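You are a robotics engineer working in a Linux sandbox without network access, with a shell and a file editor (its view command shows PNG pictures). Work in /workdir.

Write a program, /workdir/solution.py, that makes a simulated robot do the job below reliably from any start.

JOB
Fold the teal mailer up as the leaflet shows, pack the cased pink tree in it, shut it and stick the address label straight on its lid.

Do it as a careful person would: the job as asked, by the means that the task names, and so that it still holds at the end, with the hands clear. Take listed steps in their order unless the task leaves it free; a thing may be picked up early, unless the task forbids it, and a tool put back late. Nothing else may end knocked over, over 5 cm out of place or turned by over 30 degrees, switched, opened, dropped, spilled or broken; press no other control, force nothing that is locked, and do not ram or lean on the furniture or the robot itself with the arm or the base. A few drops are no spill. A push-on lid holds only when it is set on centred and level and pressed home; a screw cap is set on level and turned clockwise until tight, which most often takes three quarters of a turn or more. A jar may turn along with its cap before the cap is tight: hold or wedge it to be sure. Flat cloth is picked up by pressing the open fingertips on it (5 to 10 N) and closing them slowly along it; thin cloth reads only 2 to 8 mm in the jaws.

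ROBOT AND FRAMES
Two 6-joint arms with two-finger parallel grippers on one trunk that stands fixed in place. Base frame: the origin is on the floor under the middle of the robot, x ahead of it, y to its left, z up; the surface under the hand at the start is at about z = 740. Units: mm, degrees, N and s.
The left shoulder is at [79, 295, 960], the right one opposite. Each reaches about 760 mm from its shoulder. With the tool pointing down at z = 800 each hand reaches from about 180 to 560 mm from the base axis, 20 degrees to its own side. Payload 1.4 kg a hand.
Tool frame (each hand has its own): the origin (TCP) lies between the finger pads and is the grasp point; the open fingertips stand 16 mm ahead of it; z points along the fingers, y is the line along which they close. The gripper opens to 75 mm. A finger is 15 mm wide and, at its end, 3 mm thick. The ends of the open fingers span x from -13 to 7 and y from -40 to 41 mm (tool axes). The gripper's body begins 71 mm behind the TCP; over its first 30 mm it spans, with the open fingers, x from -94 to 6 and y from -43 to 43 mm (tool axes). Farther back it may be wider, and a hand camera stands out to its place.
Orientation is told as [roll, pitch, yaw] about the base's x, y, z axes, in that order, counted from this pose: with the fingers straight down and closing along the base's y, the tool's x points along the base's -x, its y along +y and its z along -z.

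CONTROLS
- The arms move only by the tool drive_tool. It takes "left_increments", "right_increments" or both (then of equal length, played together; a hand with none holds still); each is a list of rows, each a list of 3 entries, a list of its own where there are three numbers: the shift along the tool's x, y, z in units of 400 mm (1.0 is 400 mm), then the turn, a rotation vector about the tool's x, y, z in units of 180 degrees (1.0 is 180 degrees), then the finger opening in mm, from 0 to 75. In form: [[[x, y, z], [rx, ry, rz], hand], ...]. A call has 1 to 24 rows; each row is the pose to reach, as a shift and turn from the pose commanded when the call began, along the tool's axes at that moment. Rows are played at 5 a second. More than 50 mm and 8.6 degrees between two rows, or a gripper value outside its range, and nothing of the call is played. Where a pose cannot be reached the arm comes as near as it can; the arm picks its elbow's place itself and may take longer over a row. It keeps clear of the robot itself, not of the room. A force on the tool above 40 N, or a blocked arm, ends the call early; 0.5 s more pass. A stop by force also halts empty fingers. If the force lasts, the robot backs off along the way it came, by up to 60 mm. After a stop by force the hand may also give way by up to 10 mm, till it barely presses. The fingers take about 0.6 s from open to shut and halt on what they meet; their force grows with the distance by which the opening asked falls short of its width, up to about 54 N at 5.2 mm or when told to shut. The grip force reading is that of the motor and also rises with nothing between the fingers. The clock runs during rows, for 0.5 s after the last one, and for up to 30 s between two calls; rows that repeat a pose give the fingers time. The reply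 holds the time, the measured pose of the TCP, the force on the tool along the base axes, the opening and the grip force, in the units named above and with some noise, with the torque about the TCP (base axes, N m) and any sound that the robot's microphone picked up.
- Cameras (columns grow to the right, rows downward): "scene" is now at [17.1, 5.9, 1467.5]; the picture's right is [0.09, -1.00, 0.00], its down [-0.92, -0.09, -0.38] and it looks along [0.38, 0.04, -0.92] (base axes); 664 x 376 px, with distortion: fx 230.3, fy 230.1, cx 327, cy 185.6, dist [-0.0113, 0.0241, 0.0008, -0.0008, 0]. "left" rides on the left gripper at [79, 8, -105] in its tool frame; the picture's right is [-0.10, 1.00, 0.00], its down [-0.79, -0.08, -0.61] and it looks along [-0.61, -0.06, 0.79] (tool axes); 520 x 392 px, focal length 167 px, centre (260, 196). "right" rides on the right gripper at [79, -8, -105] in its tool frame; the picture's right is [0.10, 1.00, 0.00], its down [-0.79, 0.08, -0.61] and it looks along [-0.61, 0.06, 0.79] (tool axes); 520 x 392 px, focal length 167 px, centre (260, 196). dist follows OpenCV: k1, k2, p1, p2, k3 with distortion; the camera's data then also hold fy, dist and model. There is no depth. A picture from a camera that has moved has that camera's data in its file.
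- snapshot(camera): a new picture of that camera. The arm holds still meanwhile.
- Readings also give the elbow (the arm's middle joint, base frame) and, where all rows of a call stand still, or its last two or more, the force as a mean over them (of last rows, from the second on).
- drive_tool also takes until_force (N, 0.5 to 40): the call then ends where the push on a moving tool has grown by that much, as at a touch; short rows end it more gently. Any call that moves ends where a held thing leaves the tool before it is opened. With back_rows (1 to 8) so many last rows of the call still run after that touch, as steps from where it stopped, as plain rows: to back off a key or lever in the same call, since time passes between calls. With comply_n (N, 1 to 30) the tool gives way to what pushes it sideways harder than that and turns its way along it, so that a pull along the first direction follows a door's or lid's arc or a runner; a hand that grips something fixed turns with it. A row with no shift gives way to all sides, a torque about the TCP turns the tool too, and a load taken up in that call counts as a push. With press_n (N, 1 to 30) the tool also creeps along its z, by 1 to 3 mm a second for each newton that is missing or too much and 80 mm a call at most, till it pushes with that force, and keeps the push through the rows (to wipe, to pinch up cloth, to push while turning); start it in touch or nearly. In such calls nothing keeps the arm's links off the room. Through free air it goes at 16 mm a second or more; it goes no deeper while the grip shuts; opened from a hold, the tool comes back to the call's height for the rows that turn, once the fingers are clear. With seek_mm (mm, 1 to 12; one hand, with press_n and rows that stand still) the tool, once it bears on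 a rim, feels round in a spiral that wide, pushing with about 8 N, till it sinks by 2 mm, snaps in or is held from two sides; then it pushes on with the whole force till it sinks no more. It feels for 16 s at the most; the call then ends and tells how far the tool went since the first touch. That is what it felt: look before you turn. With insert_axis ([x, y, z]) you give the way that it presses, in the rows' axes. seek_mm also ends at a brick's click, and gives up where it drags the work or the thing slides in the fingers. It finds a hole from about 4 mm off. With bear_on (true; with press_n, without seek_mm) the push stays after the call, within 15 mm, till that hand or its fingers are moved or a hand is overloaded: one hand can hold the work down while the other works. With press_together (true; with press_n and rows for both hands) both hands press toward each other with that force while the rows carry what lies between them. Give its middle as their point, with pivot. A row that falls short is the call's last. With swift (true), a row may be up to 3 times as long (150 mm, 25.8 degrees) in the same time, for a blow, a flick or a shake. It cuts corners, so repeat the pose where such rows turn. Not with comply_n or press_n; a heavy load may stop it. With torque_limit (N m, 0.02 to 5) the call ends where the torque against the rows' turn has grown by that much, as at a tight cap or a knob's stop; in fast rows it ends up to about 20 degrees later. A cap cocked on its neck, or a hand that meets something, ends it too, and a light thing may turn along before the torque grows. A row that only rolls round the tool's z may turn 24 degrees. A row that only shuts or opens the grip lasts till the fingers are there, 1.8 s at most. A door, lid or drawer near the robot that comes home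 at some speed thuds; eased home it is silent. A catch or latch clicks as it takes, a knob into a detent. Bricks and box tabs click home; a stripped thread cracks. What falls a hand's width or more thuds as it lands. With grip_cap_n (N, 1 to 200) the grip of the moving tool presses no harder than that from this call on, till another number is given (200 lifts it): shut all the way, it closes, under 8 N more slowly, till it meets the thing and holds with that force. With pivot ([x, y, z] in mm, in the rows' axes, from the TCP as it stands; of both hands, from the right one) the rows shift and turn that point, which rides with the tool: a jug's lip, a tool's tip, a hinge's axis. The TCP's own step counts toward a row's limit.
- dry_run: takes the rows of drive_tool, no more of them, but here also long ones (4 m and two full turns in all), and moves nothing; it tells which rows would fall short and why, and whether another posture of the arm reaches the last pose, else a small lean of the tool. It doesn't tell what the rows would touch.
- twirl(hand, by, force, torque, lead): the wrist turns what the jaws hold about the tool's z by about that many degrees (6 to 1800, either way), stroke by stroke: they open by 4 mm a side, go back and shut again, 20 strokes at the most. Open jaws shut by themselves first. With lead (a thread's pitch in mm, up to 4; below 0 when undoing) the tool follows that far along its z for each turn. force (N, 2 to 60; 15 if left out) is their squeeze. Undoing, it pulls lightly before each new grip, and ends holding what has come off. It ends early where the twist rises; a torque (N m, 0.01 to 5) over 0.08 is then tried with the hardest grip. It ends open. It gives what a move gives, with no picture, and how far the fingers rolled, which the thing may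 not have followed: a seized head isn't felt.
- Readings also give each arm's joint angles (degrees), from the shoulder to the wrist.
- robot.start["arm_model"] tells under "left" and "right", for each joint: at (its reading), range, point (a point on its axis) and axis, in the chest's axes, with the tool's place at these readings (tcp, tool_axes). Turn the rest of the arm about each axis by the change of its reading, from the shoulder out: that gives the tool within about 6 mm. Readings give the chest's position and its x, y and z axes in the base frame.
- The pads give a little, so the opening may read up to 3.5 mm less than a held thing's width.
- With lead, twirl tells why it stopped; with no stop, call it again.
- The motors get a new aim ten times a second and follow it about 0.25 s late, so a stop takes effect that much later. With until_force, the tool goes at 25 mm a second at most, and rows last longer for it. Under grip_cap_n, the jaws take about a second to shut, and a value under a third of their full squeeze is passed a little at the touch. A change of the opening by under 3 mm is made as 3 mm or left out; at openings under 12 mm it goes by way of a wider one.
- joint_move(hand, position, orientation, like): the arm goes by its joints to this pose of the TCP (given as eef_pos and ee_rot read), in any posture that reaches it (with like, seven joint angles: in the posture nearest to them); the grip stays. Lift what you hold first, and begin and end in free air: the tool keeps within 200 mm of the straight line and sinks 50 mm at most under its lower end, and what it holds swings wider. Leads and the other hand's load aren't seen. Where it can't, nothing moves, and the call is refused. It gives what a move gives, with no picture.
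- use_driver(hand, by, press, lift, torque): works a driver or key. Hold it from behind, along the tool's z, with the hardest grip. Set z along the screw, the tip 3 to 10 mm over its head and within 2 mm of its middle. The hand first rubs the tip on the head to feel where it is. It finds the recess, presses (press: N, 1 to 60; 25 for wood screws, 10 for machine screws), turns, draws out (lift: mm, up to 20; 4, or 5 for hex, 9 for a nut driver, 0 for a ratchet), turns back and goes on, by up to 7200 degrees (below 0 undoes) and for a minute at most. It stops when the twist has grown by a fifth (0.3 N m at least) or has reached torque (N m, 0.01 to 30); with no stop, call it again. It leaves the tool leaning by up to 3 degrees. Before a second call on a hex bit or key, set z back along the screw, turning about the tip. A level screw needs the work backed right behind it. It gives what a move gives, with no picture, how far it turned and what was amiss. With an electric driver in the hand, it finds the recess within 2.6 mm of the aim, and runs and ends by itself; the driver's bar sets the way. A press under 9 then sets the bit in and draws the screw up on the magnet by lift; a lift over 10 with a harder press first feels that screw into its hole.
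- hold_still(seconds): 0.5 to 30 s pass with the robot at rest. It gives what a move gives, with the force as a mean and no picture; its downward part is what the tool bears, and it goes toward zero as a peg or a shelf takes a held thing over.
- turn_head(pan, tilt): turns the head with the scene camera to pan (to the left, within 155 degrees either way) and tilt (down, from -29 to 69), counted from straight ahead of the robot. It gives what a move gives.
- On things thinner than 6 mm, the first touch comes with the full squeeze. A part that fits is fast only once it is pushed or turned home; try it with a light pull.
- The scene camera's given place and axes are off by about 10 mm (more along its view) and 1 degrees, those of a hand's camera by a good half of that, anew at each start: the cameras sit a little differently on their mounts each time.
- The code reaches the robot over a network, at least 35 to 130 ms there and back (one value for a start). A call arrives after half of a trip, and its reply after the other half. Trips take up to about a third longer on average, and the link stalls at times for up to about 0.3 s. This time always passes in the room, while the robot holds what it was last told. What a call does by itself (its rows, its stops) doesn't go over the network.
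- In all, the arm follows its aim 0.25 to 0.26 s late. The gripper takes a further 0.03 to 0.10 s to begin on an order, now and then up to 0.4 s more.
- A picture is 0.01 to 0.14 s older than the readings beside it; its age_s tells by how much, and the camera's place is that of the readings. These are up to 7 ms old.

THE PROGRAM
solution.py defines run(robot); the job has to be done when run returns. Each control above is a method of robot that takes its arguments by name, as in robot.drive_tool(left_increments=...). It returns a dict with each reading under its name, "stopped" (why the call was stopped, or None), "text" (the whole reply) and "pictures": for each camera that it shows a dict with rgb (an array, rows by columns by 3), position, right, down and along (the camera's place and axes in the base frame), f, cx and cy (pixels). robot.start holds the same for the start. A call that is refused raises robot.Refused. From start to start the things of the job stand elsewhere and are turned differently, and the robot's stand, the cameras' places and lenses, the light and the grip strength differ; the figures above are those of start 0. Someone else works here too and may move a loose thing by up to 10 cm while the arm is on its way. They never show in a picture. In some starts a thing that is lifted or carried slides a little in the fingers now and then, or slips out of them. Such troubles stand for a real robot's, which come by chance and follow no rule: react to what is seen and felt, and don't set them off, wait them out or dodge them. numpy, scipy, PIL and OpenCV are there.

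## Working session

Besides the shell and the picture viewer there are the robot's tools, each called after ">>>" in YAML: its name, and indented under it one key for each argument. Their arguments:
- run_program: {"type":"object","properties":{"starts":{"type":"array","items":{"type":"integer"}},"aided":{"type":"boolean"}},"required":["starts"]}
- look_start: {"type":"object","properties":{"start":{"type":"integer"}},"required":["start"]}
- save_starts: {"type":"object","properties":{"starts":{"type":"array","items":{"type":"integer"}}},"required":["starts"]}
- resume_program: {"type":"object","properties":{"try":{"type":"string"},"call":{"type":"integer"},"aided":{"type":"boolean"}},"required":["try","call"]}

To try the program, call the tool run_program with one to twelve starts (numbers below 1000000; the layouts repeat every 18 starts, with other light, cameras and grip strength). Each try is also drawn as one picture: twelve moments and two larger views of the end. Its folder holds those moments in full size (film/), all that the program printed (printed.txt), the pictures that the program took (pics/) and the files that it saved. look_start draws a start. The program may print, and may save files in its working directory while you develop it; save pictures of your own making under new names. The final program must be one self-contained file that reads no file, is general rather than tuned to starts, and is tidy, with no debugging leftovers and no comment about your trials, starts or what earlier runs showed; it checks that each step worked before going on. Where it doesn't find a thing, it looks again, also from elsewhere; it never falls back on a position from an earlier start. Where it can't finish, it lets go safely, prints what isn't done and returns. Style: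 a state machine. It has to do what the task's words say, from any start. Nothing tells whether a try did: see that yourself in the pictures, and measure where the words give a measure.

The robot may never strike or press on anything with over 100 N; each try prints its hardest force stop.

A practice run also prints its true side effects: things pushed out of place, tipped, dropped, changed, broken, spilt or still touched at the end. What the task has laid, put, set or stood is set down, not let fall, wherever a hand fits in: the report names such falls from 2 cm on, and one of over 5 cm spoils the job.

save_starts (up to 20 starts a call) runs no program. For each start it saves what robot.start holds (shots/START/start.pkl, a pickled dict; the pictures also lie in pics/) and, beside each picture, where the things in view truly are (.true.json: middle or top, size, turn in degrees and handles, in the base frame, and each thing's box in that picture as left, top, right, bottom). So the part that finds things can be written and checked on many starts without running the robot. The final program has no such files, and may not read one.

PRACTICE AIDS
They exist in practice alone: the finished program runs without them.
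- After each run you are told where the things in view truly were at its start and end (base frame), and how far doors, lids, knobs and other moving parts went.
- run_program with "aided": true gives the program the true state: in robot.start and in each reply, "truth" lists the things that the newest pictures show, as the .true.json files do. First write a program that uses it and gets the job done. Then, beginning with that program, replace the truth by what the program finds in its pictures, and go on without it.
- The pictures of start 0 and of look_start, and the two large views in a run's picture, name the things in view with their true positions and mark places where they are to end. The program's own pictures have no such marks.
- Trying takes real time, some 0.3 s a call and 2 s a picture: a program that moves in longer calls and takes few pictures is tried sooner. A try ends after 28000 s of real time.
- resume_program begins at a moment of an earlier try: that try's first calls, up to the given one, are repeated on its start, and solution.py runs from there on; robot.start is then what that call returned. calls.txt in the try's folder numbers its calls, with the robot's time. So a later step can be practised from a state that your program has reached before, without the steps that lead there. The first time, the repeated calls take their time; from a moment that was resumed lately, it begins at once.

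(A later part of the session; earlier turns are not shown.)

```bash
cd /workdir; cat src/g_paths.py | sed -n 1,230p
```

```text
from f_plan import *

# ---------------------------------------------------------------------------
# The paths that fold the mailer
# ---------------------------------------------------------------------------

OVERBEND = 138.0   # card keeps about six tenths of a bend, so a wall bent this far stands nearly upright
PACKED = shift(0, 0, CARD) @ spin(0, 0, 90)   # the case in the mailer


def rest_angle(bend):
    """Where a crease comes to rest after a bend."""
    return max(0.64 * (bend - 10), 0)


def renewable(maker):
    """The path can be made again for other crease angles."""
    def make(folds, *rest, **named):
        path = maker(folds, *rest, **named)
        path.renew = lambda folds: maker(folds, *rest, **named)
        return path
    return make


def finger_corner(side, gap):
    return HEEL + (0, side * 0.52 * gap, 0)


def choices(*options):
    return grid(*options).T


def pinch_path(folds, point, yaw, inner, width, run_up, crease, touching, pitch, shove):
    """One finger presses `run_up` short of a point of a crease, the other takes the edge `width` beyond it.
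    The hand rolls over and the edge rises with it, while the pressing finger slides into the crease.
    `inner` is the side of the tool that the pressing finger is on. A crease that is still flat is the hardest:
    it wants the whole fingertip against the edge, so a small pitch, and the arm shoves the edge in."""
    def stage(roll, height=0, slack=0):
        short = np.interp(roll, (16, 36), (run_up, 0))
        gap = (width * cosd(rest) + short + slack - 3) / 1.04
        place = shift(np.add(point, (0, 0, height + 2.5 * sind(roll))))
        pose = place @ posed(short * inward, yaw, pitch, -inner * roll, finger_corner(inner, gap))
        return pose, gap, creased(folds, **{crease: max(roll, 0) + rest})

    rest, inward = folds[INDEX[crease]], apply(spin(0, 0, yaw), (0, inner, 0))
    return Path([stage(-2.5, height, 7) for height in (40, 6, 0)]
                + [stage(roll) for roll in (-2.5, 4, 10, 16, 22, 29, 36)] + [stage(47, slack=-4)], touching,
                bias=-pitch * (0.15 if rest < 6 else 0.01), contact=finger_corner(inner, width),
                press=2 * [0] + 9 * [16], shove=inward * (shove if rest < 6 else 2.5))


PITCHES = (-1, -5, -10, -17, -25, -35)


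def front_pinch(folds):
    along, pitch = choices((-40, 30, 70), PITCHES[:4 if folds[INDEX['front']] < 6 else None])
    return pinch_path(folds, vec(-59, along, CARD), -90, 1, 57.6, 16, 'front',
                      ('bottom', 'front', 'left front ear', 'right front ear'), pitch, 8)


def back_pinch(folds):
    """The outer finger stands in the notch between an ear and a wing."""
    return pinch_path(folds, (61.9, 105, CARD), -86, -1, 50.8, 14, 'back',
                      ('left outer', 'bottom', 'back', 'left back ear', 'left wing'), np.array(PITCHES), 8)


def side_pinch(folds):
    return pinch_path(folds, (-10, 153, CARD), 0, -1, 55.5, 8, 'left inner', ('left outer', 'left top', 'left inner'),
                      np.array(PITCHES), 2.5)


@renewable
def front_roll(folds):
    """The hand takes the raised front wall and turns with it."""
    def stage(wall, depth, gap, lead=0, back_off=0):
        state = creased(folds, front=wall)
        hold = posed(vec(-59 - depth, along, CARD / 2), -90, pitch, 90 - lead) @ shift(0, 0, -back_off)
        return frame_of('front', state) @ hold, gap, state

    along, pitch = choices((-50, -25, 25, 50, 70), (5, -5, -15, -25, -35, -45))
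    rest = folds[INDEX['front']]
    lead = np.clip(75 - rest, 0, 36)
    return Path([stage(rest, 44, 30, lead, 30), stage(rest, 44, 30, lead)]
                + [stage(a, 38, 3) for a in np.linspace(rest + lead, OVERBEND, 8)]
                + [stage(a, 38, 3) for a in np.linspace(OVERBEND, 86, 5)[1:]] + [stage(86, 38, 30, 0, 45)],
                ('front', 'left front ear', 'right front ear'), press=2)


@renewable
def back_roll(folds, last=OVERBEND):
    """The hand takes a wing and carries the lid round the back wall's crease, so that the lid stays straight."""
    pitch, bend = choices(np.arange(-15, -80, -5), (0, 12, 25))

    def stage(angle, back_off, gap):
        state = creased(folds, back=angle)
        wing = nudge(vec(0, 0, 0, bend * np.clip((90 - angle) / 60, 0, 1), 0, 0), (0, 76.5, CARD / 2))
        hold = posed((186, 100, CARD / 2), -90, pitch, -90)
        return frame_of('lid', state) @ shift(-back_off * hold[:, :3, 2]) @ wing @ hold, gap, state

    rest = folds[INDEX['back']]
    crease = apply(inv(stage(90, 0, 3)[0]), (59, 85, 59))
    return Path([stage(rest, 50, 36), stage(rest, 0, 36)]
                + [stage(a, 0, 3) for a in np.linspace(rest, last, 12)]
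                + [stage(a, 0, 3) for a in np.linspace(last, 0.62 * last, 6)[1:]] + [stage(0.62 * last, 50, 36)],
                ('left wing', 'lid', 'tuck'), bias=bend / 10 + (OVERBEND - last) / 4, contact=crease)


def poke_path(folds, name, point, last, inset=0):
    """A fingertip pushes a panel round its crease, and may move in toward it by `inset`."""
    def stage(angle, away):
        state = creased(folds, **{name: angle})
        M = frame_of(name, state)
        return poking(apply(M, (point[0], point[1] - inset * min(angle / 60, 1), -away)), M[:3, 2]), 0, state

    rest = folds[INDEX[name]]
    angles = np.linspace(rest, last, int((last - rest) / 19) + 2)
    return Path([stage(rest, 14)] + [stage(a, 0) for a in angles], free=True)


def ear_poke(folds, wall, last=138):
    """The push is low on the ear, where it hardly leans the wall. It may lift the side a little off the table."""
    folds = creased(folds, left_outer=max(folds[INDEX['left outer']], 8))
    return poke_path(folds, f'left {wall} ear', (75 if wall == 'back' else -75, 124), last)


SIDE_PANELS = ('left outer', 'left top', 'left inner', 'left front ear', 'left back ear')


def top_roll(folds):
    """The side's narrow top bends only if it is clamped. One finger slides under the inner wall as far as the
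    top's crease; the hand bends that crease over, and then raises the side."""
    along, pitch = choices((-45, -35, -25, -15), (-10, -16, -22, -28))

    def slide(y, z, gap):
        return posed(vec(along, y, z), 0, pitch, -58, finger_corner(1, gap)), gap, folds

    def clamp(outer, top, gap=3, back_off=0):
        state = creased(folds, left_outer=outer, left_top=top, left_inner=0)
        hold = posed(vec(along, 146.6 + back_off, CARD / 2), 0, pitch, -90, HEEL)
        return frame_of('left top', state) @ hold, gap, state

    wide = np.clip(0.85 * (folds[INDEX['left inner']] - 25), 0, 41)
    return Path([slide(228, 16, 34 + wide), slide(212, 5, 34 + wide), slide(185, 4, 30 + wide / 2), slide(162, 3.5, 16),
                 slide(148.5, 3.5, 9)]
                + [clamp(*angles) for angles in ((3, 29), (3, 50), (2, 72), (1, 95), (0, 115), (3, 93), (15, 76),
                                                 (30, 68), (45, 62), (58, 56), (32, 60))]
                + [clamp(32, 60, 24, 70)], SIDE_PANELS, snug=9, press=6 * [0] + 4 * [7] + 7 * [0])


@renewable
def side_close(folds):
    """The open hand straddles the side, leaning out, and its outer finger brings the outer wall upright.
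    The inner finger then takes the inner wall round and down; leaning in, the hand seats the tabs."""
    along, pitch = choices((-5, -20, 10), (0, -10, -20, -30, -40))

    def stage(outer, lean=42, gap=75, depth=11, bend=None, clear=0):
        state = creased(folds, back=88, left_outer=outer, **({'left_top': 80, 'left_inner': bend} if bend else {}))
        slope = max(outer, 48)
        point = vec(along, 89.5 + 58 * cosd(outer) - depth * cosd(slope) + clear * sind(slope),
                    1.3 + 58 * sind(outer) - depth * sind(slope) - clear * cosd(slope))
        point[:, 2] = np.maximum(point[:, 2], 4)
        return posed(point, 0, pitch, -lean, finger_corner(1, gap)), gap, state

    rest = folds[INDEX['left outer']]
    return Path([stage(rest, depth=depth, clear=clear) for depth, clear in ((-58, 6.5), (-9, 6.5), (-7, 13), (11, 12))]
                + [stage(a) for a in np.linspace(rest, 90, 5)]
                + [stage(90, *rest) for rest in ((42, 48), (20, 46, 12, 10), (0, 46, 14, 30), (0, 39, 27, 52),
                                                 (0, 29, 36, 70), (-8, 20, 38, 86, 4), (-8, 14, 38, 100, 4),
                                                 (8, 10, 34, 100), (0, 9, 26, 100), (-14, 9, 26, 100, 3),
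                                                 (0, 24, -15, 100))],
                SIDE_PANELS, snug=4, contact=finger_corner(1, 48), press=17 * [0] + [16, 16, 0])


def side_press(folds):
    """The shut fingers stand across the top of a closed side."""
    yaw, pitch, roll = choices((90, -90), (-10, -4, 4, 10), np.arange(-40, 41, 10))
    return Path([(posed((0, 83, WALL + z), yaw, pitch, roll), 0, folds) for z in (25, 1)], SIDE_PANELS,
                bias=abs(pitch) / 5 + abs(roll) / 20, press=(0, 24))


@renewable
def wing_hold(folds, sweep):
    """The hand takes the lid across the crease of a flat wing, clear of the tuck flap's way."""
    along, flip, slant = choices((180, 192, 204), (1, -1), (30, 40, 50, 60, 70))
    take = frame_of('lid', folds) @ posed(vec(along, 64, CARD / 2), -90 * flip, -slant * flip, -90 * flip)
    return Path([(take @ shift(0, 0, -75), 34, folds), (take, 34, folds), (take, 3, folds)], ('lid', 'left wing'),
                bias=-along / 30, press=4, sweep=sweep, contact=PAD)


@renewable
def tuck_hold(folds, sweep):
    """The hand takes the tuck flap, which keeps the lid from leaning."""
    along, flip, pitch = choices((-35, -15, 10), (1, -1), np.arange(-48, 49, 12))
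    clear, take = (frame_of('tuck', folds) @ posed(vec(x, along, CARD / 2), -90 * flip, pitch, -90 * flip)
                   for x in (305, 245))
    return Path([(clear, 30, folds), (take, 30, folds), (take, 3, folds)], ['tuck'],
                bias=along / 15 + abs(pitch) / 40, press=5, sweep=sweep, contact=PAD, lever=0.5)


def tuck_poke(folds, last=110):
    """The tuck flap is bent no more than needed: its spring against the front wall keeps the lid shut."""
    return poke_path(folds, 'tuck', (274, -20), last)


def wing_poke(folds, last=155):
    """A wing has to stand square by itself, or it catches on the side as the lid comes down."""
    return poke_path(folds, 'left wing', (180, 117), last, 5)


@renewable
def lid_close(folds):
    """One finger goes down behind the lid while the other draws the tuck flap in. Held so, the lid is turned
    until the flap is behind the front wall; the finger on the lid then presses it home."""
    along, flip, pitch = choices((-35, -10, 15), (1, -1), (-40, -28, -15, -3, 12))

    def stage(depth, gap, clear, lean, lid, tuck):
        state = creased(folds, lid=lid, tuck=tuck)
        pose = posed(vec(231.5 - depth, along, -clear), -90 * flip, pitch, -flip * (90 + lean), HEEL)
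        return frame_of('lid', state) @ pose @ shift(0, -0.52 * gap * flip, 0), gap, state

    def drawn(tuck, lid, clear=0, lean=20, reach=30):
        """The front fingertip is on the flap, `reach` from its crease."""
        across = CARD / 2 * (1 - cosd(tuck)) + reach * sind(tuck) + clear
        depth = across * sind(lean) / cosd(lean) - reach * cosd(tuck) - CARD / 2 * sind(tuck)
        return stage(depth, across / cosd(lean) / 1.04, clear, lean, lid, tuck)

    lid, tuck = folds[INDEX['lid']], folds[INDEX['tuck']]
    touch = drawn(tuck, lid, 4)
    return Path([(touch[0] @ shift(0, 0, -back), *touch[1:]) for back in (60, 10)]
                + [drawn(tuck + share * (110 - tuck), lid, clear) for share, clear in ((0.35, 4), (0.7, 3), (1, 0))]
```

```bash
cd /workdir; awk '$1>=524 && $1<=577' runs/118_start150/log.txt | cut -c1-330 | head -90
```

```text
524 r [-59.6 -38.1 103.4] err [-0.8 -1.4 -1.2] rot [-0 0 0] F [-3 -2 1] gap 26>26.5 0N release<steer
525 r [-87.8 -320.0 278.9] err [-0.6 0.7 2.5] rot [-1 0 -0] F [-3 -2 -3] gap 26>26.5 0N travel<park
528 LOOK scene left right 0.88 1273 1.9s front ?/82 back ?/62 Lfear ?/76 Lbear ?/79 Louter ?/25 Ltop ?/52 Linner ?/20 Rfear 80/81 Rbear ?/78 Rinner 24/25 box 462 -118 -10
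529 r [27.0 -101.6 101.2] err [-1.8 -0.8 -1.1] rot [-0 1 0] F [-4 -1 -2] gap 26>26.5 0N travel<approach
530 LOOK right 0.77 256 0.2s front 81/82 back 60/62 Lfear 74/76 Lbear 78/79 Louter ?/25 Ltop ?/52 Linner ?/20 Rfear 80/81 Rbear 77/78 Rinner 24/25 box 461 -117 -10
531 r [27.0 -101.1 101.3] err [-1.9 -0.2 -0.9] rot [-0 1 0] F [-5 -2 -2] gap 26>26.5 0N settle<approach
532 r [27.1 -101.8 98.7] err [-1.8 -1.0 -3.5] rot [-0 0 0] F [-3 -1 0] gap 26>26.5 0N settle<approach
533 r [29.7 -100.2 103.5] err [0.9 0.6 1.3] rot [-0 -0 -0] F [-3 -2 0] gap 26>26.5 0N settle<approach
534 r [40.7 -95.2 59.3] err [-2.8 -1.4 -1.0] rot [-1 0 -0] F [5 2 -0] gap 26>26.5 0N take_card<hold
535 r [41.7 -94.9 59.7] err [-1.7 -1.2 -0.6] rot [-0 0 -0] F [3 1 -1] gap 12>11.5 0N take_card<hold
536 r [42.3 -94.1 59.9] err [-1.1 -0.4 -0.4] rot [-0 0 -0] F [3 1 -0] gap 0>2.0 54N take_card<hold
537 l [-1.6 160.4 92.7] err [-1.2 0.9 -0.4] rot [0 -0 0] F [4 -1 -1] gap 24>24.2 0N travel<approach
538 l [-1.8 160.2 92.3] err [-1.4 0.7 -0.8] rot [0 -0 0] F [3 -0 -1] gap 75>75.0 0N travel<approach
539 LOOK left 0.81 295 0.5s front ?/83 back 60/60 Lfear 74/81 Lbear 78/79 Louter 19/19 Ltop 54/52 Linner 15/17 Rfear 80/80 Rbear 79/80 Rinner 24/26 box 460 -120 -9
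540 l [-6.0 178.6 67.0] err [-1.0 1.2 -1.6] rot [1 -0 0] F [2 -0 -1] gap 75>75.0 0N settle<approach
541 l [-6.5 146.4 31.0] err [-1.4 1.7 -1.2] rot [1 0 0] F [4 -1 -2] gap 75>75.0 0N close_side<fold
542 l [-3.8 144.1 31.4] err [1.2 -0.5 -0.8] rot [-0 0 0] F [1 -1 -1] gap 75>75.0 0N settle<close_side
543 l [-4.6 147.8 27.1] err [0.4 -0.3 0.7] rot [0 -0 0] F [1 1 -2] gap 75>75.0 0N close_side<fold
544 l [-5.6 136.5 13.3] err [-0.6 1.2 -0.4] rot [0 -0 0] F [3 -1 -2] gap 75>75.0 0N close_side<fold
545 l [-6.1 127.7 18.8] err [-1.0 1.2 -2.9] rot [1 -0 0] F [2 -0 2] gap 75>75.0 0N strive<close_side
546 l [-5.1 116.5 39.0] err [-0.0 -1.6 1.6] rot [-0 -0 0] F [4 -2 2] gap 75>75.0 0N strive<close_side
547 l [-6.1 105.6 49.4] err [-1.1 -0.6 0.4] rot [-0 -0 0] F [3 -2 2] gap 75>75.0 0N strive<close_side
548 r [21.1 -94.0 49.2] err [3.7 -0.2 3.2] rot [1 -0 -1] F [-2 -0 -2] gap 0>2.0 54N tighten<close_side
549 r [15.7 -94.7 44.3] err [-1.7 -0.9 -1.7] rot [1 0 -1] F [1 1 -10] gap 0>2.0 54N bear<tighten
550 LOOK left 0.57 207 1.7s front ?/84 back ?/90 tuck ?/3 Lfear 76/106 Lbear 87/77 Louter 50/51 Ltop 54/52 Linner 15/14 Rfear 80/95 Rbear 80/102 Rinner 24/14 box 462 -127 -9
551 r [13.1 -85.8 44.7] err [-1.8 1.1 -1.2] rot [0 0 -0] F [2 2 -9] gap 0>2.0 54N strive<close_side
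551 l [-7.4 95.9 53.0] err [-2.4 2.5 -2.5] rot [1 0 0] F [5 -3 -1] gap 75>75.0 0N strive<close_side
552 r [13.0 -85.9 44.7] err [-1.9 1.0 -1.3] rot [0 -0 -0] F [2 3 -9] gap 0>2.0 54N strive<close_side
552 l [-7.4 82.8 55.6] err [-2.3 1.8 -2.1] rot [1 0 -0] F [4 -4 -1] gap 75>75.0 0N strive<close_side
553 r [12.9 -85.6 44.7] err [-1.9 1.3 -1.2] rot [0 -0 -0] F [2 2 -9] gap 0>2.0 54N strive<close_side
553 l [-7.6 82.3 55.4] err [-2.3 1.4 -2.3] rot [1 0 0] F [4 -3 -1] gap 75>75.0 0N strive<close_side
554 r [12.9 -85.6 44.7] err [-1.9 1.3 -1.2] rot [0 -0 -0] F [2 2 -9] gap 0>2.0 54N strive<close_side
554 l [-8.3 81.5 55.4] err [-2.9 0.2 -2.3] rot [0 0 -0] F [3 -3 -1] gap 75>75.0 0N strive<close_side
555 r [11.5 -86.3 42.8] err [-3.3 0.6 -3.1] rot [0 0 -0] F [1 1 -9] gap 0>2.5 14N reach<close_side
555 l [-7.4 82.6 55.1] err [-2.1 1.4 -2.5] rot [1 0 0] F [3 -2 -1] gap 75>75.0 0N reach<close_side
556 r [11.4 -86.8 42.6] err [-3.4 0.1 -3.2] rot [-0 0 -0] F [1 1 -9] gap 0>2.5 14N reach<close_side
556 l [-7.9 91.4 46.6] err [-1.1 0.4 -1.7] rot [0 0 -0] F [1 -1 -0] gap 48>48.5 1N reach<close_side
557 r [11.4 -86.8 42.5] err [-3.3 0.1 -3.3] rot [-0 0 -0] F [1 1 -9] gap 0>2.5 13N reach<close_side
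557 l [-7.6 92.6 47.8] err [-0.7 1.2 0.9] rot [0 -0 0] F [4 -4 -1] gap 46>45.5 0N reach<close_side
558 r [11.5 -87.2 42.4] err [-3.2 -0.2 -3.4] rot [-0 0 -0] F [1 1 -9] gap 0>2.5 26N reach<close_side
558 l [-5.2 92.5 53.4] err [1.7 1.0 8.1] rot [0 -1 1] F [6 -5 -3] gap 46>45.2 0N reach<close_side
559 r [11.5 -87.2 42.4] err [-3.2 -0.2 -3.3] rot [-0 0 -0] F [1 1 -9] gap 0>2.5 26N reach<close_side
559 l [-5.2 92.2 53.0] err [1.6 1.1 7.8] rot [0 -1 1] F [4 -3 -5] gap 46>45.5 0N reach<close_side
560 r [11.5 -87.2 42.4] err [-3.2 -0.2 -3.3] rot [-0 0 -0] F [1 1 -9] gap 0>2.5 26N reach<close_side
560 l [-4.8 92.2 50.2] err [2.0 1.1 4.9] rot [0 -1 1] F [2 -1 -5] gap 46>45.2 0N reach<close_side
561 r [11.5 -87.2 42.4] err [-3.1 -0.2 -3.3] rot [-0 0 -0] F [1 1 -9] gap 0>2.5 26N reach<close_side
561 l [-4.8 91.6 47.5] err [2.0 0.5 2.2] rot [0 -1 0] F [2 -3 -4] gap 46>45.8 2N reach<close_side
562 r [11.5 -87.2 42.4] err [-3.1 -0.2 -3.3] rot [-0 0 -0] F [1 1 -9] gap 0>2.5 26N reach<close_side
562 l [-4.0 91.9 36.0] err [2.8 -2.8 3.7] rot [-1 -1 0] F [1 -1 -6] gap 46>45.5 1N reach<close_side
563 r [11.5 -87.2 42.4] err [-3.1 -0.2 -3.2] rot [-0 0 -0] F [1 1 -9] gap 0>2.5 26N reach<close_side
563 l [-4.4 94.7 34.6] err [2.4 -0.0 2.3] rot [-0 -1 1] F [0 -0 -7] gap 39>39.2 3N reach<close_side
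564 r [16.1 -88.7 46.0] err [0.0 0.0 0.0] rot [-0 -0 0] F [0 0 0] gap 0>2.5 26N reach<close_side
564 l [-0.5 95.8 33.5] err [0.0 0.0 0.0] rot [0 0 -0] F [0 0 0] gap 39>39.0 1N reach<close_side
565 r [11.3 -88.5 42.3] err [-3.3 -1.5 -3.4] rot [-0 1 0] F [1 2 -7] gap 0>2.5 26N reach<close_side
565 l [-6.0 94.2 22.2] err [0.8 -5.8 -1.1] rot [-2 -0 -0] F [2 -2 -6] gap 39>38.8 1N reach<close_side
566 r [11.3 -88.5 42.3] err [-3.2 -1.4 -3.3] rot [-0 1 0] F [1 2 -7] gap 0>2.5 26N reach<close_side
566 l [-6.9 98.1 21.9] err [0.1 -0.6 -1.4] rot [-1 -0 0] F [4 -4 -6] gap 29>30.5 12N reach<close_side
567 r [11.4 -88.5 42.3] err [-3.1 -1.4 -3.3] rot [-0 1 0] F [1 2 -7] gap 0>2.5 26N reach<close_side
567 l [-7.1 101.0 22.9] err [-0.2 -6.1 -0.4] rot [-4 0 1] F [10 -10 -7] gap 29>29.8 8N reach<close_side
568 r [11.4 -88.6 42.3] err [-3.0 -1.5 -3.3] rot [-0 1 0] F [1 2 -7] gap 0>2.5 26N reach<close_side
568 l [-7.1 105.0 23.4] err [-0.2 -2.2 0.1] rot [-2 0 1] F [4 -4 -7] gap 20>21.5 15N reach<close_side
569 r [11.3 -88.7 42.2] err [-3.1 -1.6 -3.4] rot [-0 1 0] F [1 1 -7] gap 0>2.5 26N reach<close_side
569 l [-8.9 108.0 19.2] err [-2.0 -2.2 -4.5] rot [-1 0 0] F [3 -2 -1] gap 22>22.0 6N reach<close_side
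570 l [-8.7 111.0 19.8] err [-1.8 0.8 -3.9] rot [-2 1 1] F [0 -1 -1] gap 0>11.5 18N close_side<fold
571 r [9.7 -85.5 42.1] err [-4.7 1.6 -3.4] rot [0 1 1] F [1 0 -8] gap 0>2.5 26N reach<close_side
571 l [-11.9 115.1 13.8] err [-4.8 7.3 -8.7] rot [3 1 -1] F [-5 5 3] gap 0>10.2 26N reach<close_side
572 l [-11.9 115.1 13.8] err [-4.8 7.3 -8.7] rot [3 1 -1] F [-5 5 3] gap 0>10.2 26N close_side<fold
573 r [9.6 -85.5 42.1] err [-4.8 1.6 -3.4] rot [0 1 1] F [1 0 -8] gap 0>2.5 26N reach<close_side
573 l [-15.4 113.1 15.6] err [-6.9 1.2 -17.7] rot [-1 2 -0] F [3 -4 -12] gap 0>8.8 18N reach<close_side
574 r [9.6 -85.7 42.0] err [-4.7 1.4 -3.5] rot [0 1 1] F [1 0 -8] gap 0>2.5 26N reach<close_side
574 l [-17.0 114.8 19.3] err [-8.3 0.4 -18.9] rot [-4 3 3] F [4 -6 -17] gap 0>14.2 17N reach<close_side
575 l [-18.0 115.1 11.5] err [0.0 0.0 0.0] rot [0 0 0] F [0 0 0] gap 22>24.5 1N close_side<fold
576 l [-19.5 115.8 10.1] err [-1.5 0.7 -1.4] rot [-0 1 -0] F [0 -0 -0] gap 22>21.5 1N back_off<recover
577 l [-20.6 116.2 9.7] err [-2.6 1.1 -1.8] rot [0 1 -0] F [-1 0 -0] gap 28>27.5 0N back_off<recover
```

```bash
cd /workdir; cat src/d_belief.py; grep -n "def look" -A48 src/e_body.py; sed -n 1,140p src/c_sight.py
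```

```text
from c_sight import *

# ---------------------------------------------------------------------------
# What is believed about the arms, the cameras and the mailer: one Kalman filter
# ---------------------------------------------------------------------------


class Belief:
    JOINTS = {'left': slice(0, 6), 'right': slice(6, 12)}
    SEAT = {'left': slice(12, 18), 'right': slice(18, 24)}
    STAND, SCENE, BOX, FOLDS = slice(24, 30), slice(30, 36), slice(36, 42), slice(42, 42 + len(PANELS))

    def __init__(self):
        sigma = np.r_[2 * [1.5, 1.5, 1.5, 2, 2, 2], 2 * [1.5, 1.5, 1.5, 0.3, 0.3, 0.3], 5, 5, 5, 0.5, 0.7, 0.5,
                      10, 10, 14, 1, 1, 1, 20, 20, 0.1, 0.03, 0.03, 4, np.full(len(PANELS), 0.2)]
        self.x, self.P = np.zeros(len(sigma)), np.diag(sigma ** 2)
        self.x[self.STAND][4] = -0.6
        self.anchor = on_table(0, 0, 0)
        self.locked = np.array([panel.name.endswith(('bottom', 'top')) for panel in PANELS])   # too narrow to be seen

    def seat(self, hand, x):
        return nudge(x[..., self.STAND], (60, 0, 960)) @ nudge(x[..., self.SEAT[hand]], shoulder(hand))

    def links_at(self, hand, q, load, x=None):
        """The angles that the links truly have at the readings q."""
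        x = self.x if x is None else x
        return q + x[..., self.JOINTS[hand]] - FLEX * (weight_torque(hand, q) + load)

    def tool(self, hand, q, load=0, x=None):
        x = self.x if x is None else x
        return self.seat(hand, x) @ forward(hand, self.links_at(hand, q, load, x))

    def joints(self, hand, M):
        """The readings at which the unloaded tool truly has the pose M."""
        q = inverse(hand, inv(self.seat(hand, self.x)) @ M) - self.x[self.JOINTS[hand]]
        return q + FLEX * weight_torque(hand, q)

    def balls(self, hand, q, gap, load=0):
        centres, radii = arm_balls(hand, self.links_at(hand, q, load), gap)
        return carry(self.seat(hand, self.x), centres), radii

    def scene(self, given, x=None):
        return given @ nudge((self.x if x is None else x)[..., self.SCENE])

    def box_at(self, x):
        return nudge(x[..., self.BOX], self.anchor[:3, 3]) @ self.anchor

    @property
    def box(self):
        return self.box_at(self.x)

    @property
    def folds(self):
        return self.x[self.FOLDS]

    def fold(self, name):
        return self.folds[INDEX[name]]

    def reset(self, index, value, sigma):
        self.x[index], self.P[index, :], self.P[:, index] = value, 0, 0
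        self.P[index, index] = np.square(sigma)

    def expect_fold(self, name, angle, sigma):
        self.reset(self.FOLDS.start + INDEX[name], angle, 0.3 if name.endswith('top') else sigma)

    def lock_fold(self, name, angle, sigma=0.5):
        self.expect_fold(name, angle, sigma)
        self.locked[INDEX[name]] = True

    def doubt(self, scale=1.0):
        """Creases that have been bent creep unless they are locked, and the mailer is easily nudged."""
        bent = np.minimum(abs(self.folds), 50)
        bent[INDEX['lid']] = bent[INDEX['back']] / 2
        index = np.r_[self.BOX, self.FOLDS]
        self.P[index, index] += np.square(scale * np.r_[0.15, 0.15, 0, 0, 0, 0.1, (0.1 + bent / 35) * ~self.locked])

    def expect_box(self, pose=None, slide=0.0, turn=0.0, tilt=0.05):
        """The mailer may have moved on the table, to about this pose."""
        self.anchor = on_table(*spot(self.box if pose is None else pose))
        index = self.BOX.start + np.arange(6)
        self.x[index] = 0
        self.P[index, index] += np.square([slide, slide, 0, 0, 0, turn])
        self.reset(index[2:5], 0, [0.1 + tilt, tilt, tilt])

    def fit(self, sights, balls):
        """Fit the mailer to pictures. A sight is a picture, its camera's pose as a function of the states,
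        the doubt that is left in that pose, and which of the balls that hide things ride with the camera."""
        states = self.x + 1e-3 * np.vstack([0 * self.x, np.eye(len(self.x))])
        shots, H, noises = [], [np.eye(len(self.x))[self.FOLDS]], [np.full(len(PANELS), 0.2)]
        for view, camera_at, noise, riding in sights:
            cameras = inv(self.box_at(states)) @ camera_at(states)
            shots.append(Shot(view, cameras[0], apply(inv(self.box), balls[0]), balls[1], riding))
            moves, about = cameras[1:] @ inv(cameras[0]), shots[-1].about
            H.append(1e3 * np.c_[apply(moves, about) - about, rotvec(moves)].T)
            noises.append(noise)
        H = np.vstack(H)
        prior = H @ self.P @ H.T + np.diag(np.concatenate(noises) ** 2)
        fit, gain = Fit(shots, self.folds, prior), self.P @ H.T @ inv(prior)
        fit.x, fit.P = self.x + gain @ fit.change, self.P - gain @ (prior - fit.spread) @ gain.T
        return fit
318:    def look(self, *cameras, guesses=(), views=None):
319-        """Learn from the pictures of these cameras if the mailer fits them. Each guess (crease angles by name)
320-        is tried too. A poor fit is tried again with more doubt. A panel that is not seen is sought, if a guess
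321-        names it or all cameras are looking."""
322-        views = views or {name: self.snapshot(name) for name in cameras}
323-        sights, balls, belief = [self.sight(*item) for item in views.items()], self.both_arms(), self.belief
324-        belief.doubt()
325-
326-        def attempt(guess, doubt=0, first=None, handicap=8):
327-            trial = deepcopy(belief)
328-            trial.doubt(doubt)
329-            trial.x = trial.x if first is None else first.copy()
330-            for crease, angle in guess.items():
331-                trial.expect_fold(crease, angle, 7)
332-            for _ in range(3):
333-                fit = trial.fit(sights, balls)
334-                moved, trial.x = abs(fit.x - trial.x).max(), fit.x
335-                if moved < 3:
336-                    break
337-            fit.merit -= handicap
338-            return fit
339-
340-        by_merit = attrgetter('merit')
341-        best = max([attempt({}, handicap=0), *map(attempt, guesses)], key=by_merit)
342-        for doubt in (6, 15, 40):
343-            if best.share < 0.72:
344-                best = max(best, attempt({}, doubt, handicap=20), key=by_merit)
345-        named = np.array([len(views) > 2 or any(panel.name in guess for guess in guesses) for panel in PANELS])
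346-        sought = belief.locked | (abs(belief.folds) < 2) | ~named
347-        while best.share > 0.35 and sought.sum() < len(PANELS) and (suspects := best.suspects(~sought)):
348-            sought[suspects[0]] = True
349-            angle = best.scan(suspects[0])
350-            if abs(angle - best.folds[suspects[0]]) > 5:
351-                best = max(best, attempt({PANELS[suspects[0]].name: angle}, 2, best.x, 14), key=by_merit)
352-        if best.good:
353-            belief.x, belief.P = best.x, best.P
354-        return best
from scipy.linalg import block_diag
from scipy.optimize import least_squares
from b_mailer import *

# ---------------------------------------------------------------------------
# Pictures
# ---------------------------------------------------------------------------


class View:
    """A picture with its lens, the pose given for its camera, and its colours balanced."""

    def __init__(self, picture):
        self.given = shift(picture['position'])
        self.given[:3, :3] = np.c_[picture['right'], picture['down'], picture['along']]
        self.focal = np.array([picture['f'], picture.get('fy', picture['f'])])
        self.centre = np.array([picture['cx'], picture['cy']])
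        self.lens = picture.get('dist', (0, 0, 0, 0, 0))
        rgb = np.asarray(picture['rgb'], np.float32)
        self.size = np.array(rgb.shape[1::-1])
        top, spread = rgb.max(2), np.ptp(rgb, axis=2)
        grey = rgb[(spread < 0.3 * top) & (top > 70) & (top < 240)]
        if len(grey) > 2000:
            rgb = rgb / np.median(grey / grey.mean(1, keepdims=True), 0)
        self.rgb, self.light = rgb, rgb.mean(2)
        self.teal = rgb[..., 1:].mean(2) - rgb[..., 0]

    def project(self, camera, points):
        p = apply(inv(camera), points)
        x, y = np.moveaxis(p[..., :2] / np.maximum(p[..., 2:], 1e-3), -1, 0)
        k1, k2, p1, p2, k3 = self.lens
        r = np.minimum(x * x + y * y, 4)
        k = 1 + k1 * r + k2 * r * r + k3 * r ** 3
        return self.centre + self.focal * vec(x * k + 2 * p1 * x * y + p2 * (r + 2 * x * x),
                                              y * k + 2 * p2 * x * y + p1 * (r + 2 * y * y))

    def shows(self, pixels, border=3):
        return ((pixels > border) & (pixels < self.size - 1 - border)).all(-1)

    def across(self, camera, points, tangents, outward):
        """Pixels of points on a rim, and the rim's outward normals in the picture."""
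        u = self.project(camera, points)
        t = unit(self.project(camera, points + 0.1 * tangents) - u)
        n = vec(t[:, 1], -t[:, 0])
        scale = 10 * ((self.project(camera, points + 0.1 * outward) - u) * n).sum(1)
        return u, n * np.sign(scale)[:, None], np.maximum(abs(scale), 1e-3)


def sample(image, pixels):
    pixels = np.clip(pixels, -1e4, 1e4).astype(np.float32)
    return cv2.remap(image, pixels[..., 0], pixels[..., 1], cv2.INTER_LINEAR, borderMode=cv2.BORDER_REPLICATE)


def profiles(image, pixels, normals, offsets):
    """The image along each normal, smoothed along the rim."""
    line = pixels[:, None] + normals[:, None] * offsets[:, None]
    side = vec(-normals[:, 1], normals[:, 0])[:, None]
    return sum(sample(image, line + k * side) for k in (-1, 0, 1)) / 3


def fall(profile):
    """How much a profile of half-pixel steps drops at each of them."""
    drop = np.zeros_like(profile)
    drop[:, 2:-2] = (profile[:, :-4] + profile[:, 1:-3] - profile[:, 3:-1] - profile[:, 4:]) / 2
    return drop


def peak(values, best, offsets):
    rows, best = np.arange(len(best)), best.clip(1, len(offsets) - 2)
    a, b, c = (values[rows, best + k] for k in (-1, 0, 1))
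    return offsets[best] + np.clip(0.25 * (a - c) / np.minimum(a - 2 * b + c, -1e-6), -0.5, 0.5)


# ---------------------------------------------------------------------------
# Where a hand's camera sits, from the outline of its fingers
# ---------------------------------------------------------------------------

FINGER_BACK = np.array([(-53, 23), (-44, 19.5), (-32, 14.7), (-20, 9.7), (-10, 6), (-2, 4.8), (5, 3.6),
                        (12, 2.4), (16, 1.7)]).T
FINGER_SLOPE = np.array([(-32, -43.6), (-20, -35.5), (-10, -29.5), (0, -23), (8, -17.1), (14, -10.6)]).T


def finger_outline(gap):
    """Points on the fingers' outline as the camera sees it, with tangents and outward directions."""
    rows, half = [], 0.52 * gap
    for s in (1, -1):
        for z in np.arange(14, -50, -2.0):
            below, here, above = np.interp([z - 0.5, z, z + 0.5], *FINGER_BACK)
            rows.append([(6 + (16 - z) / 64, s * (half + here), z), (0, s * (below - above), -1), (0, s, 0)])
        rows += 6 * [[(6, s * (half + 0.85), 16), (0, 1, 0), (0, 0, 1)]]
        if gap > 60:
            rows += [[(np.interp(z, *FINGER_SLOPE), s * half, z), (-1, 0, -1), (-1, 0, 0)]
                     for z in np.arange(10, -30, -2.0)]
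            rows += [[(x, s * (half + 23), -62), (1, 0, 0), (0, 0, -1)] for x in np.arange(4, -15, -2.0)]
    return np.array(rows, float).transpose(1, 0, 2)


def fit_mount(nominal, shots):
    """The camera's true pose on the tool, and the share of the outline that agrees with it."""
    def attempt(d):
        for reach in (12, 8, 5, 3, 2, 2):
            offsets, found = np.arange(-reach - 2, reach + 2.1, 0.5), []
            for view, gap in shots:
                points, tangents, outward = finger_outline(gap)
                u, n, _ = view.across(nominal @ nudge(d), points, tangents, outward)
                rise = -fall(profiles(view.light, u, n, offsets))
                edge = u + n * peak(rise, rise.argmax(1), offsets)[:, None]
                found.append((view, points, edge, n, rise.max(1) > 20))

            def misses(d):
                return np.concatenate([np.where(seen, ((view.project(nominal @ nudge(d), p) - edge) * n).sum(1), 9)
                                       for view, p, edge, n, seen in found])

            d = least_squares(lambda d: np.r_[misses(d), d[3:] / 0.4], d, loss='cauchy',
                              f_scale=max(0.3, reach / 8), max_nfev=12).x
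        return np.mean(abs(misses(d)) < 0.7), nominal @ nudge(d)

    share, mount = max((attempt(np.array([0, 0, z, 0, 0, 0.0])) for z in (-12, 0, 12)), key=lambda a: a[0])
    return mount, share


# ---------------------------------------------------------------------------
# Fitting the mailer's rims to a picture
# ---------------------------------------------------------------------------

def ray_entry(planes, eye, rays):
    """Where rays enter a convex body, in ray lengths (inf for a miss), and by which plane."""
    slope = rays @ planes[:, :3].T
    t = -(planes[:, 3] + planes[:, :3] @ eye) / np.where(slope == 0, 1e-12, slope)
    inward, leave = np.where(slope < 0, t, -np.inf), np.where(slope >= 0, t, np.inf).min(1)
    enter = inward.max(1)
    return np.where((enter < leave) & (leave > 0), enter, np.inf), inward.argmax(1)


def first_card(frames, eye, points):
    """Along rays through points: distance (1 at the point), the panel met, and if by a face."""
    depth, which, face = np.full(len(points), np.inf), np.full(len(points), -1), np.zeros(len(points), bool)
    for i, (panel, M) in enumerate(zip(PANELS, frames)):
        t, plane = ray_entry(panel.planes, apply(inv(M), eye), (points - eye) @ M[:3, :3])
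        nearer = t < depth
```

```bash
cd /workdir; grep -n "close the\|press the .* side" runs/118_start145/printed.txt | cut -c1-220; awk '$1>=560 && $1<=590' runs/118_start145/log.txt | cut -c1-260 | head -60
```

```text
40:546-588 [14] close the left side: TROUBLE | back ?/90 Lbear 88/78 Louter 42/57 Ltop 74/26 Linner 24/47 Rfear 75/77 Rbear 88/78 | box 435 19 -10 est 447 36 -20 113s 464M
41:close the left side: the side is jammed
48:599-695 [14] close the left side: True | front ?/67 Lfear 90/93 Lbear ?/83 Louter 90/91 Ltop 78/45 Linner 101/107 Rbear ?/38 Rinner ?/19 | box 418 186 -1 est 410 190 -1 312s 464M
51:695-708 [15] press the left side home: True | front ?/89 back ?/86 lid ?/-4 Lfear 90/90 Lbear ?/90 Ltop 80/80 Linner 99/100 Rfear ?/62 | box 418 186 -1 est 411 189 -2 27s 464M
58:770-795 [17] close the right side: TROUBLE | front 90/89 Rfear 63/73 Rbear 46/55 Rtop 59/52 Rinner 24/10 | box 458 164 30 est 452 167 30 66s 464M
59:close the right side: the right hand is caught
61:803-873 [17] close the right side: False | Rfear ?/27 Rbear ?/46 Rinner ?/34 | box 446 155 27 est 439 159 27 234s 464M
65:873-917 [17] close the right side: TROUBLE | back 84/85 Rfear 27/30 Rtop 87/52 Rinner 20/30 | box 395 76 10 TILT 3 est 389 83 10 103s 464M
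66:close the right side: the right hand is caught
68:928-952 [17] close the right side: TROUBLE |  | box 380 76 9 TILT 2 est 373 83 9 57s 464M
69:close the right side: the right hand is caught
73:963-1008 [17] close the right side: TROUBLE |  | box 358 190 10 TILT 2 est 352 197 10 99s 464M
74:close the right side: the right hand is caught
78:1019-1065 [17] close the right side: TROUBLE |  | box 437 76 11 TILT 3 est 434 82 11 107s 464M
79:close the right side: the right hand is caught
83:1076-1116 [17] close the right side: TROUBLE | Rinner 22/25 | box 381 232 9 TILT 3 est 372 237 9 109s 464M
84:close the right side: the right hand is caught
88:1127-1169 [17] close the right side: TROUBLE | Rinner 22/29 | box 387 157 -10 est 379 162 -10 104s 464M
89:close the right side: the right hand is caught
93:1180-1222 [17] close the right side: TROUBLE | Rfear 27/35 | box 449 160 0 est 441 165 -1 100s 464M
94:close the right side: the right hand is caught
98:1233-1272 [17] close the right side: TROUBLE |  | box 539 61 30 TILT 3 est 531 67 31 106s 464M
99:close the right side: the right hand is caught
101:1283-1309 [17] close the right side: TROUBLE | Rtop 79/53 Rinner 30/28 | box 541 66 32 est 532 66 31 72s 464M
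102:close the right side: the right hand is caught
106:1317-1362 [17] close the right side: TROUBLE | Router 3/-1 Rtop 86/53 Rinner 22/33 | box 533 5 2 TILT 4 est 524 4 -0 110s 464M
107:close the right side: the right hand is caught
108:Not done: close the right side; press the right side home; pack the tree; bend the tuck flap; bend the left wing; bend the right wing; line the mailer up; shut the lid; take the label; lay the label on the lid; press
560 l [-6.0 141.0 36.8] err [-1.0 -1.9 0.2] rot [-0 0 -0] F [1 -3 -3] gap 75>75.0 0N settle<close_side
561 l [-4.1 142.7 37.1] err [1.0 -0.2 0.5] rot [0 -0 -0] F [-1 -4 -2] gap 75>75.0 0N settle<close_side
562 l [-3.6 151.0 34.7] err [1.4 4.6 4.0] rot [0 -0 -0] F [-0 -3 -3] gap 75>75.0 0N close_side<fold
563 l [-5.0 138.3 22.1] err [-0.0 4.7 4.0] rot [0 -0 -0] F [-0 -4 -4] gap 75>75.0 0N close_side<fold
564 l [-6.5 129.1 27.2] err [-1.5 4.5 1.1] rot [0 -0 -0] F [-2 -5 -1] gap 75>75.0 0N strive<close_side
565 l [-4.4 117.8 45.5] err [0.6 2.0 5.3] rot [0 -0 -0] F [-1 -4 -2] gap 75>75.0 0N strive<close_side
566 l [-6.2 106.8 53.2] err [-1.1 2.2 3.1] rot [0 -0 -0] F [0 -4 -1] gap 75>75.0 0N strive<close_side
567 r [23.1 -95.6 45.3] err [5.6 -1.6 -0.6] rot [0 -0 -1] F [-4 -5 0] gap 0>2.2 45N tighten<close_side
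568 r [21.3 -94.9 43.4] err [3.8 -0.9 -2.5] rot [0 0 -1] F [-3 -3 -8] gap 0>2.2 44N bear<tighten
569 LOOK left 0.23 74 2.2s front ?/83 back ?/90 Lfear 75/75 Lbear 86/78 Louter 44/57 Ltop 57/26 Linner 14/47 Lwing 4/4 Rfear 75/77 Rbear 88/78 Rinner 24/28 box 447 36 -20
570 r [20.9 -94.5 43.3] err [3.4 -0.4 -2.7] rot [0 -0 -1] F [-3 -1 -7] gap 0>2.2 45N strive<close_side
570 l [-3.0 97.6 61.7] err [2.0 5.1 6.0] rot [1 -1 -0] F [0 -5 -3] gap 75>75.0 0N strive<close_side
571 r [21.1 -94.5 43.2] err [3.6 -0.4 -2.6] rot [0 -0 -1] F [-3 -1 -7] gap 0>2.2 45N strive<close_side
571 l [-0.8 85.4 67.5] err [4.7 5.9 9.8] rot [1 -2 -0] F [-1 -7 -4] gap 75>75.0 0N strive<close_side
572 r [21.0 -94.4 43.2] err [3.6 -0.2 -2.7] rot [0 -1 -1] F [-2 0 -7] gap 0>2.2 45N strive<close_side
572 l [-0.2 78.6 69.6] err [5.0 -0.8 12.0] rot [-0 -2 -1] F [1 -5 -4] gap 75>75.0 0N strive<close_side
573 r [20.3 -94.6 42.4] err [2.9 -0.5 -3.4] rot [0 -0 -1] F [-3 -3 -7] gap 0>2.7 14N reach<close_side
573 l [-1.0 80.9 68.9] err [4.3 1.3 11.3] rot [-0 -2 -1] F [3 -3 -4] gap 75>75.0 0N reach<close_side
574 r [20.3 -94.6 42.4] err [2.9 -0.4 -3.4] rot [0 -0 -1] F [-3 -3 -7] gap 0>2.7 13N reach<close_side
574 l [-0.6 82.5 68.7] err [5.3 3.1 11.0] rot [0 -2 -0] F [-1 -4 -6] gap 75>75.0 0N reach<close_side
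575 r [20.3 -94.6 42.3] err [2.8 -0.4 -3.5] rot [0 -0 -1] F [-2 -3 -7] gap 0>2.7 13N reach<close_side
575 l [-1.3 86.3 66.6] err [4.7 6.9 9.0] rot [1 -2 0] F [2 -4 -7] gap 75>75.0 0N reach<close_side
576 r [20.1 -94.7 42.2] err [2.8 -0.4 -3.6] rot [0 -0 -1] F [-3 -3 -7] gap 0>2.7 13N reach<close_side
576 l [-1.6 90.2 64.3] err [4.5 10.9 6.7] rot [2 -1 1] F [1 -5 -8] gap 75>75.0 0N reach<close_side
577 r [20.0 -95.7 42.1] err [2.6 -1.5 -3.6] rot [-0 -0 -1] F [-2 -3 -7] gap 0>2.7 13N reach<close_side
577 l [-6.8 111.2 41.8] err [-0.6 21.4 -6.5] rot [3 1 3] F [2 -6 -7] gap 48>58.8 9N reach<close_side
578 r [23.8 -96.6 44.7] err [0.0 0.0 0.0] rot [-0 -0 0] F [0 0 0] gap 0>2.7 13N reach<close_side
578 l [-8.8 117.3 42.2] err [0.0 0.0 0.0] rot [0 0 0] F [0 0 0] gap 46>48.5 1N reach<close_side
579 r [19.4 -96.0 41.1] err [2.0 -1.8 -4.6] rot [0 -0 -1] F [-2 0 -4] gap 0>2.7 13N reach<close_side
579 l [-9.1 112.4 42.3] err [-2.7 22.7 -4.6] rot [4 1 3] F [-0 -5 -3] gap 46>45.7 2N reach<close_side
580 r [18.0 -98.1 41.4] err [0.6 -3.8 -4.4] rot [-0 0 -0] F [-1 3 -6] gap 0>2.4 25N reach<close_side
580 l [-9.9 105.8 44.9] err [-2.9 16.4 -0.4] rot [1 0 4] F [1 -4 -6] gap 46>46.2 4N reach<close_side
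581 r [17.7 -98.3 41.3] err [0.4 -3.9 -4.4] rot [-0 0 -0] F [-1 3 -6] gap 0>2.4 25N reach<close_side
581 l [-9.2 108.2 40.5] err [-0.9 17.2 8.3] rot [2 -0 4] F [3 -3 -12] gap 46>47.3 10N reach<close_side
582 r [17.7 -98.4 41.2] err [0.4 -4.0 -4.4] rot [-0 0 -0] F [-1 4 -6] gap 0>2.6 25N reach<close_side
582 l [-9.1 108.2 40.4] err [-0.5 17.4 8.1] rot [2 -1 4] F [4 -3 -12] gap 39>46.8 25N reach<close_side
583 r [17.6 -98.4 41.3] err [0.3 -4.0 -4.4] rot [-0 0 -0] F [-1 3 -6] gap 0>2.6 25N reach<close_side
583 l [-8.8 107.7 40.5] err [-0.2 17.0 8.2] rot [2 -1 4] F [3 -3 -13] gap 39>46.8 24N reach<close_side
584 r [17.6 -98.4 41.3] err [0.3 -3.9 -4.4] rot [-0 0 -0] F [-1 3 -6] gap 0>2.6 25N reach<close_side
584 l [-8.8 107.7 40.6] err [-0.1 17.0 8.3] rot [2 -1 4] F [3 -2 -14] gap 39>46.6 24N reach<close_side
585 r [17.7 -98.8 41.1] err [0.4 -4.3 -4.5] rot [-0 0 -0] F [-1 3 -6] gap 0>2.6 25N reach<close_side
585 l [-8.4 107.7 40.1] err [0.3 11.8 16.8] rot [2 -1 4] F [6 0 -23] gap 39>46.6 24N reach<close_side
586 r [17.6 -98.8 41.0] err [0.4 -4.3 -4.5] rot [-0 0 -0] F [-1 4 -6] gap 0>2.6 25N reach<close_side
586 l [-8.4 107.5 39.9] err [0.2 12.0 16.6] rot [2 -1 4] F [7 -1 -23] gap 29>46.6 25N reach<close_side
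587 r [17.6 -98.8 41.0] err [0.3 -4.3 -4.5] rot [-0 0 -0] F [-1 4 -6] gap 0>2.6 25N reach<close_side
587 l [-8.4 107.5 39.9] err [0.2 12.0 16.6] rot [2 -1 4] F [7 -1 -23] gap 29>46.6 24N reach<close_side
588 r [17.6 -98.8 41.0] err [0.3 -4.3 -4.5] rot [-0 0 -0] F [-1 4 -6] gap 0>2.6 25N reach<close_side
588 l [-8.3 107.5 39.9] err [0.5 12.1 16.7] rot [2 -1 4] F [6 -1 -22] gap 29>46.6 24N reach<close_side
589 r [18.7 -102.4 42.2] err [1.1 -3.5 1.1] rot [0 -0 -0] F [1 6 -2] gap 0>2.4 25N back_off<recover
590 r [17.1 -101.7 41.3] err [-0.4 -2.8 0.3] rot [-0 0 0] F [2 4 -2] gap 8>8.8 1N back_off<recover
```

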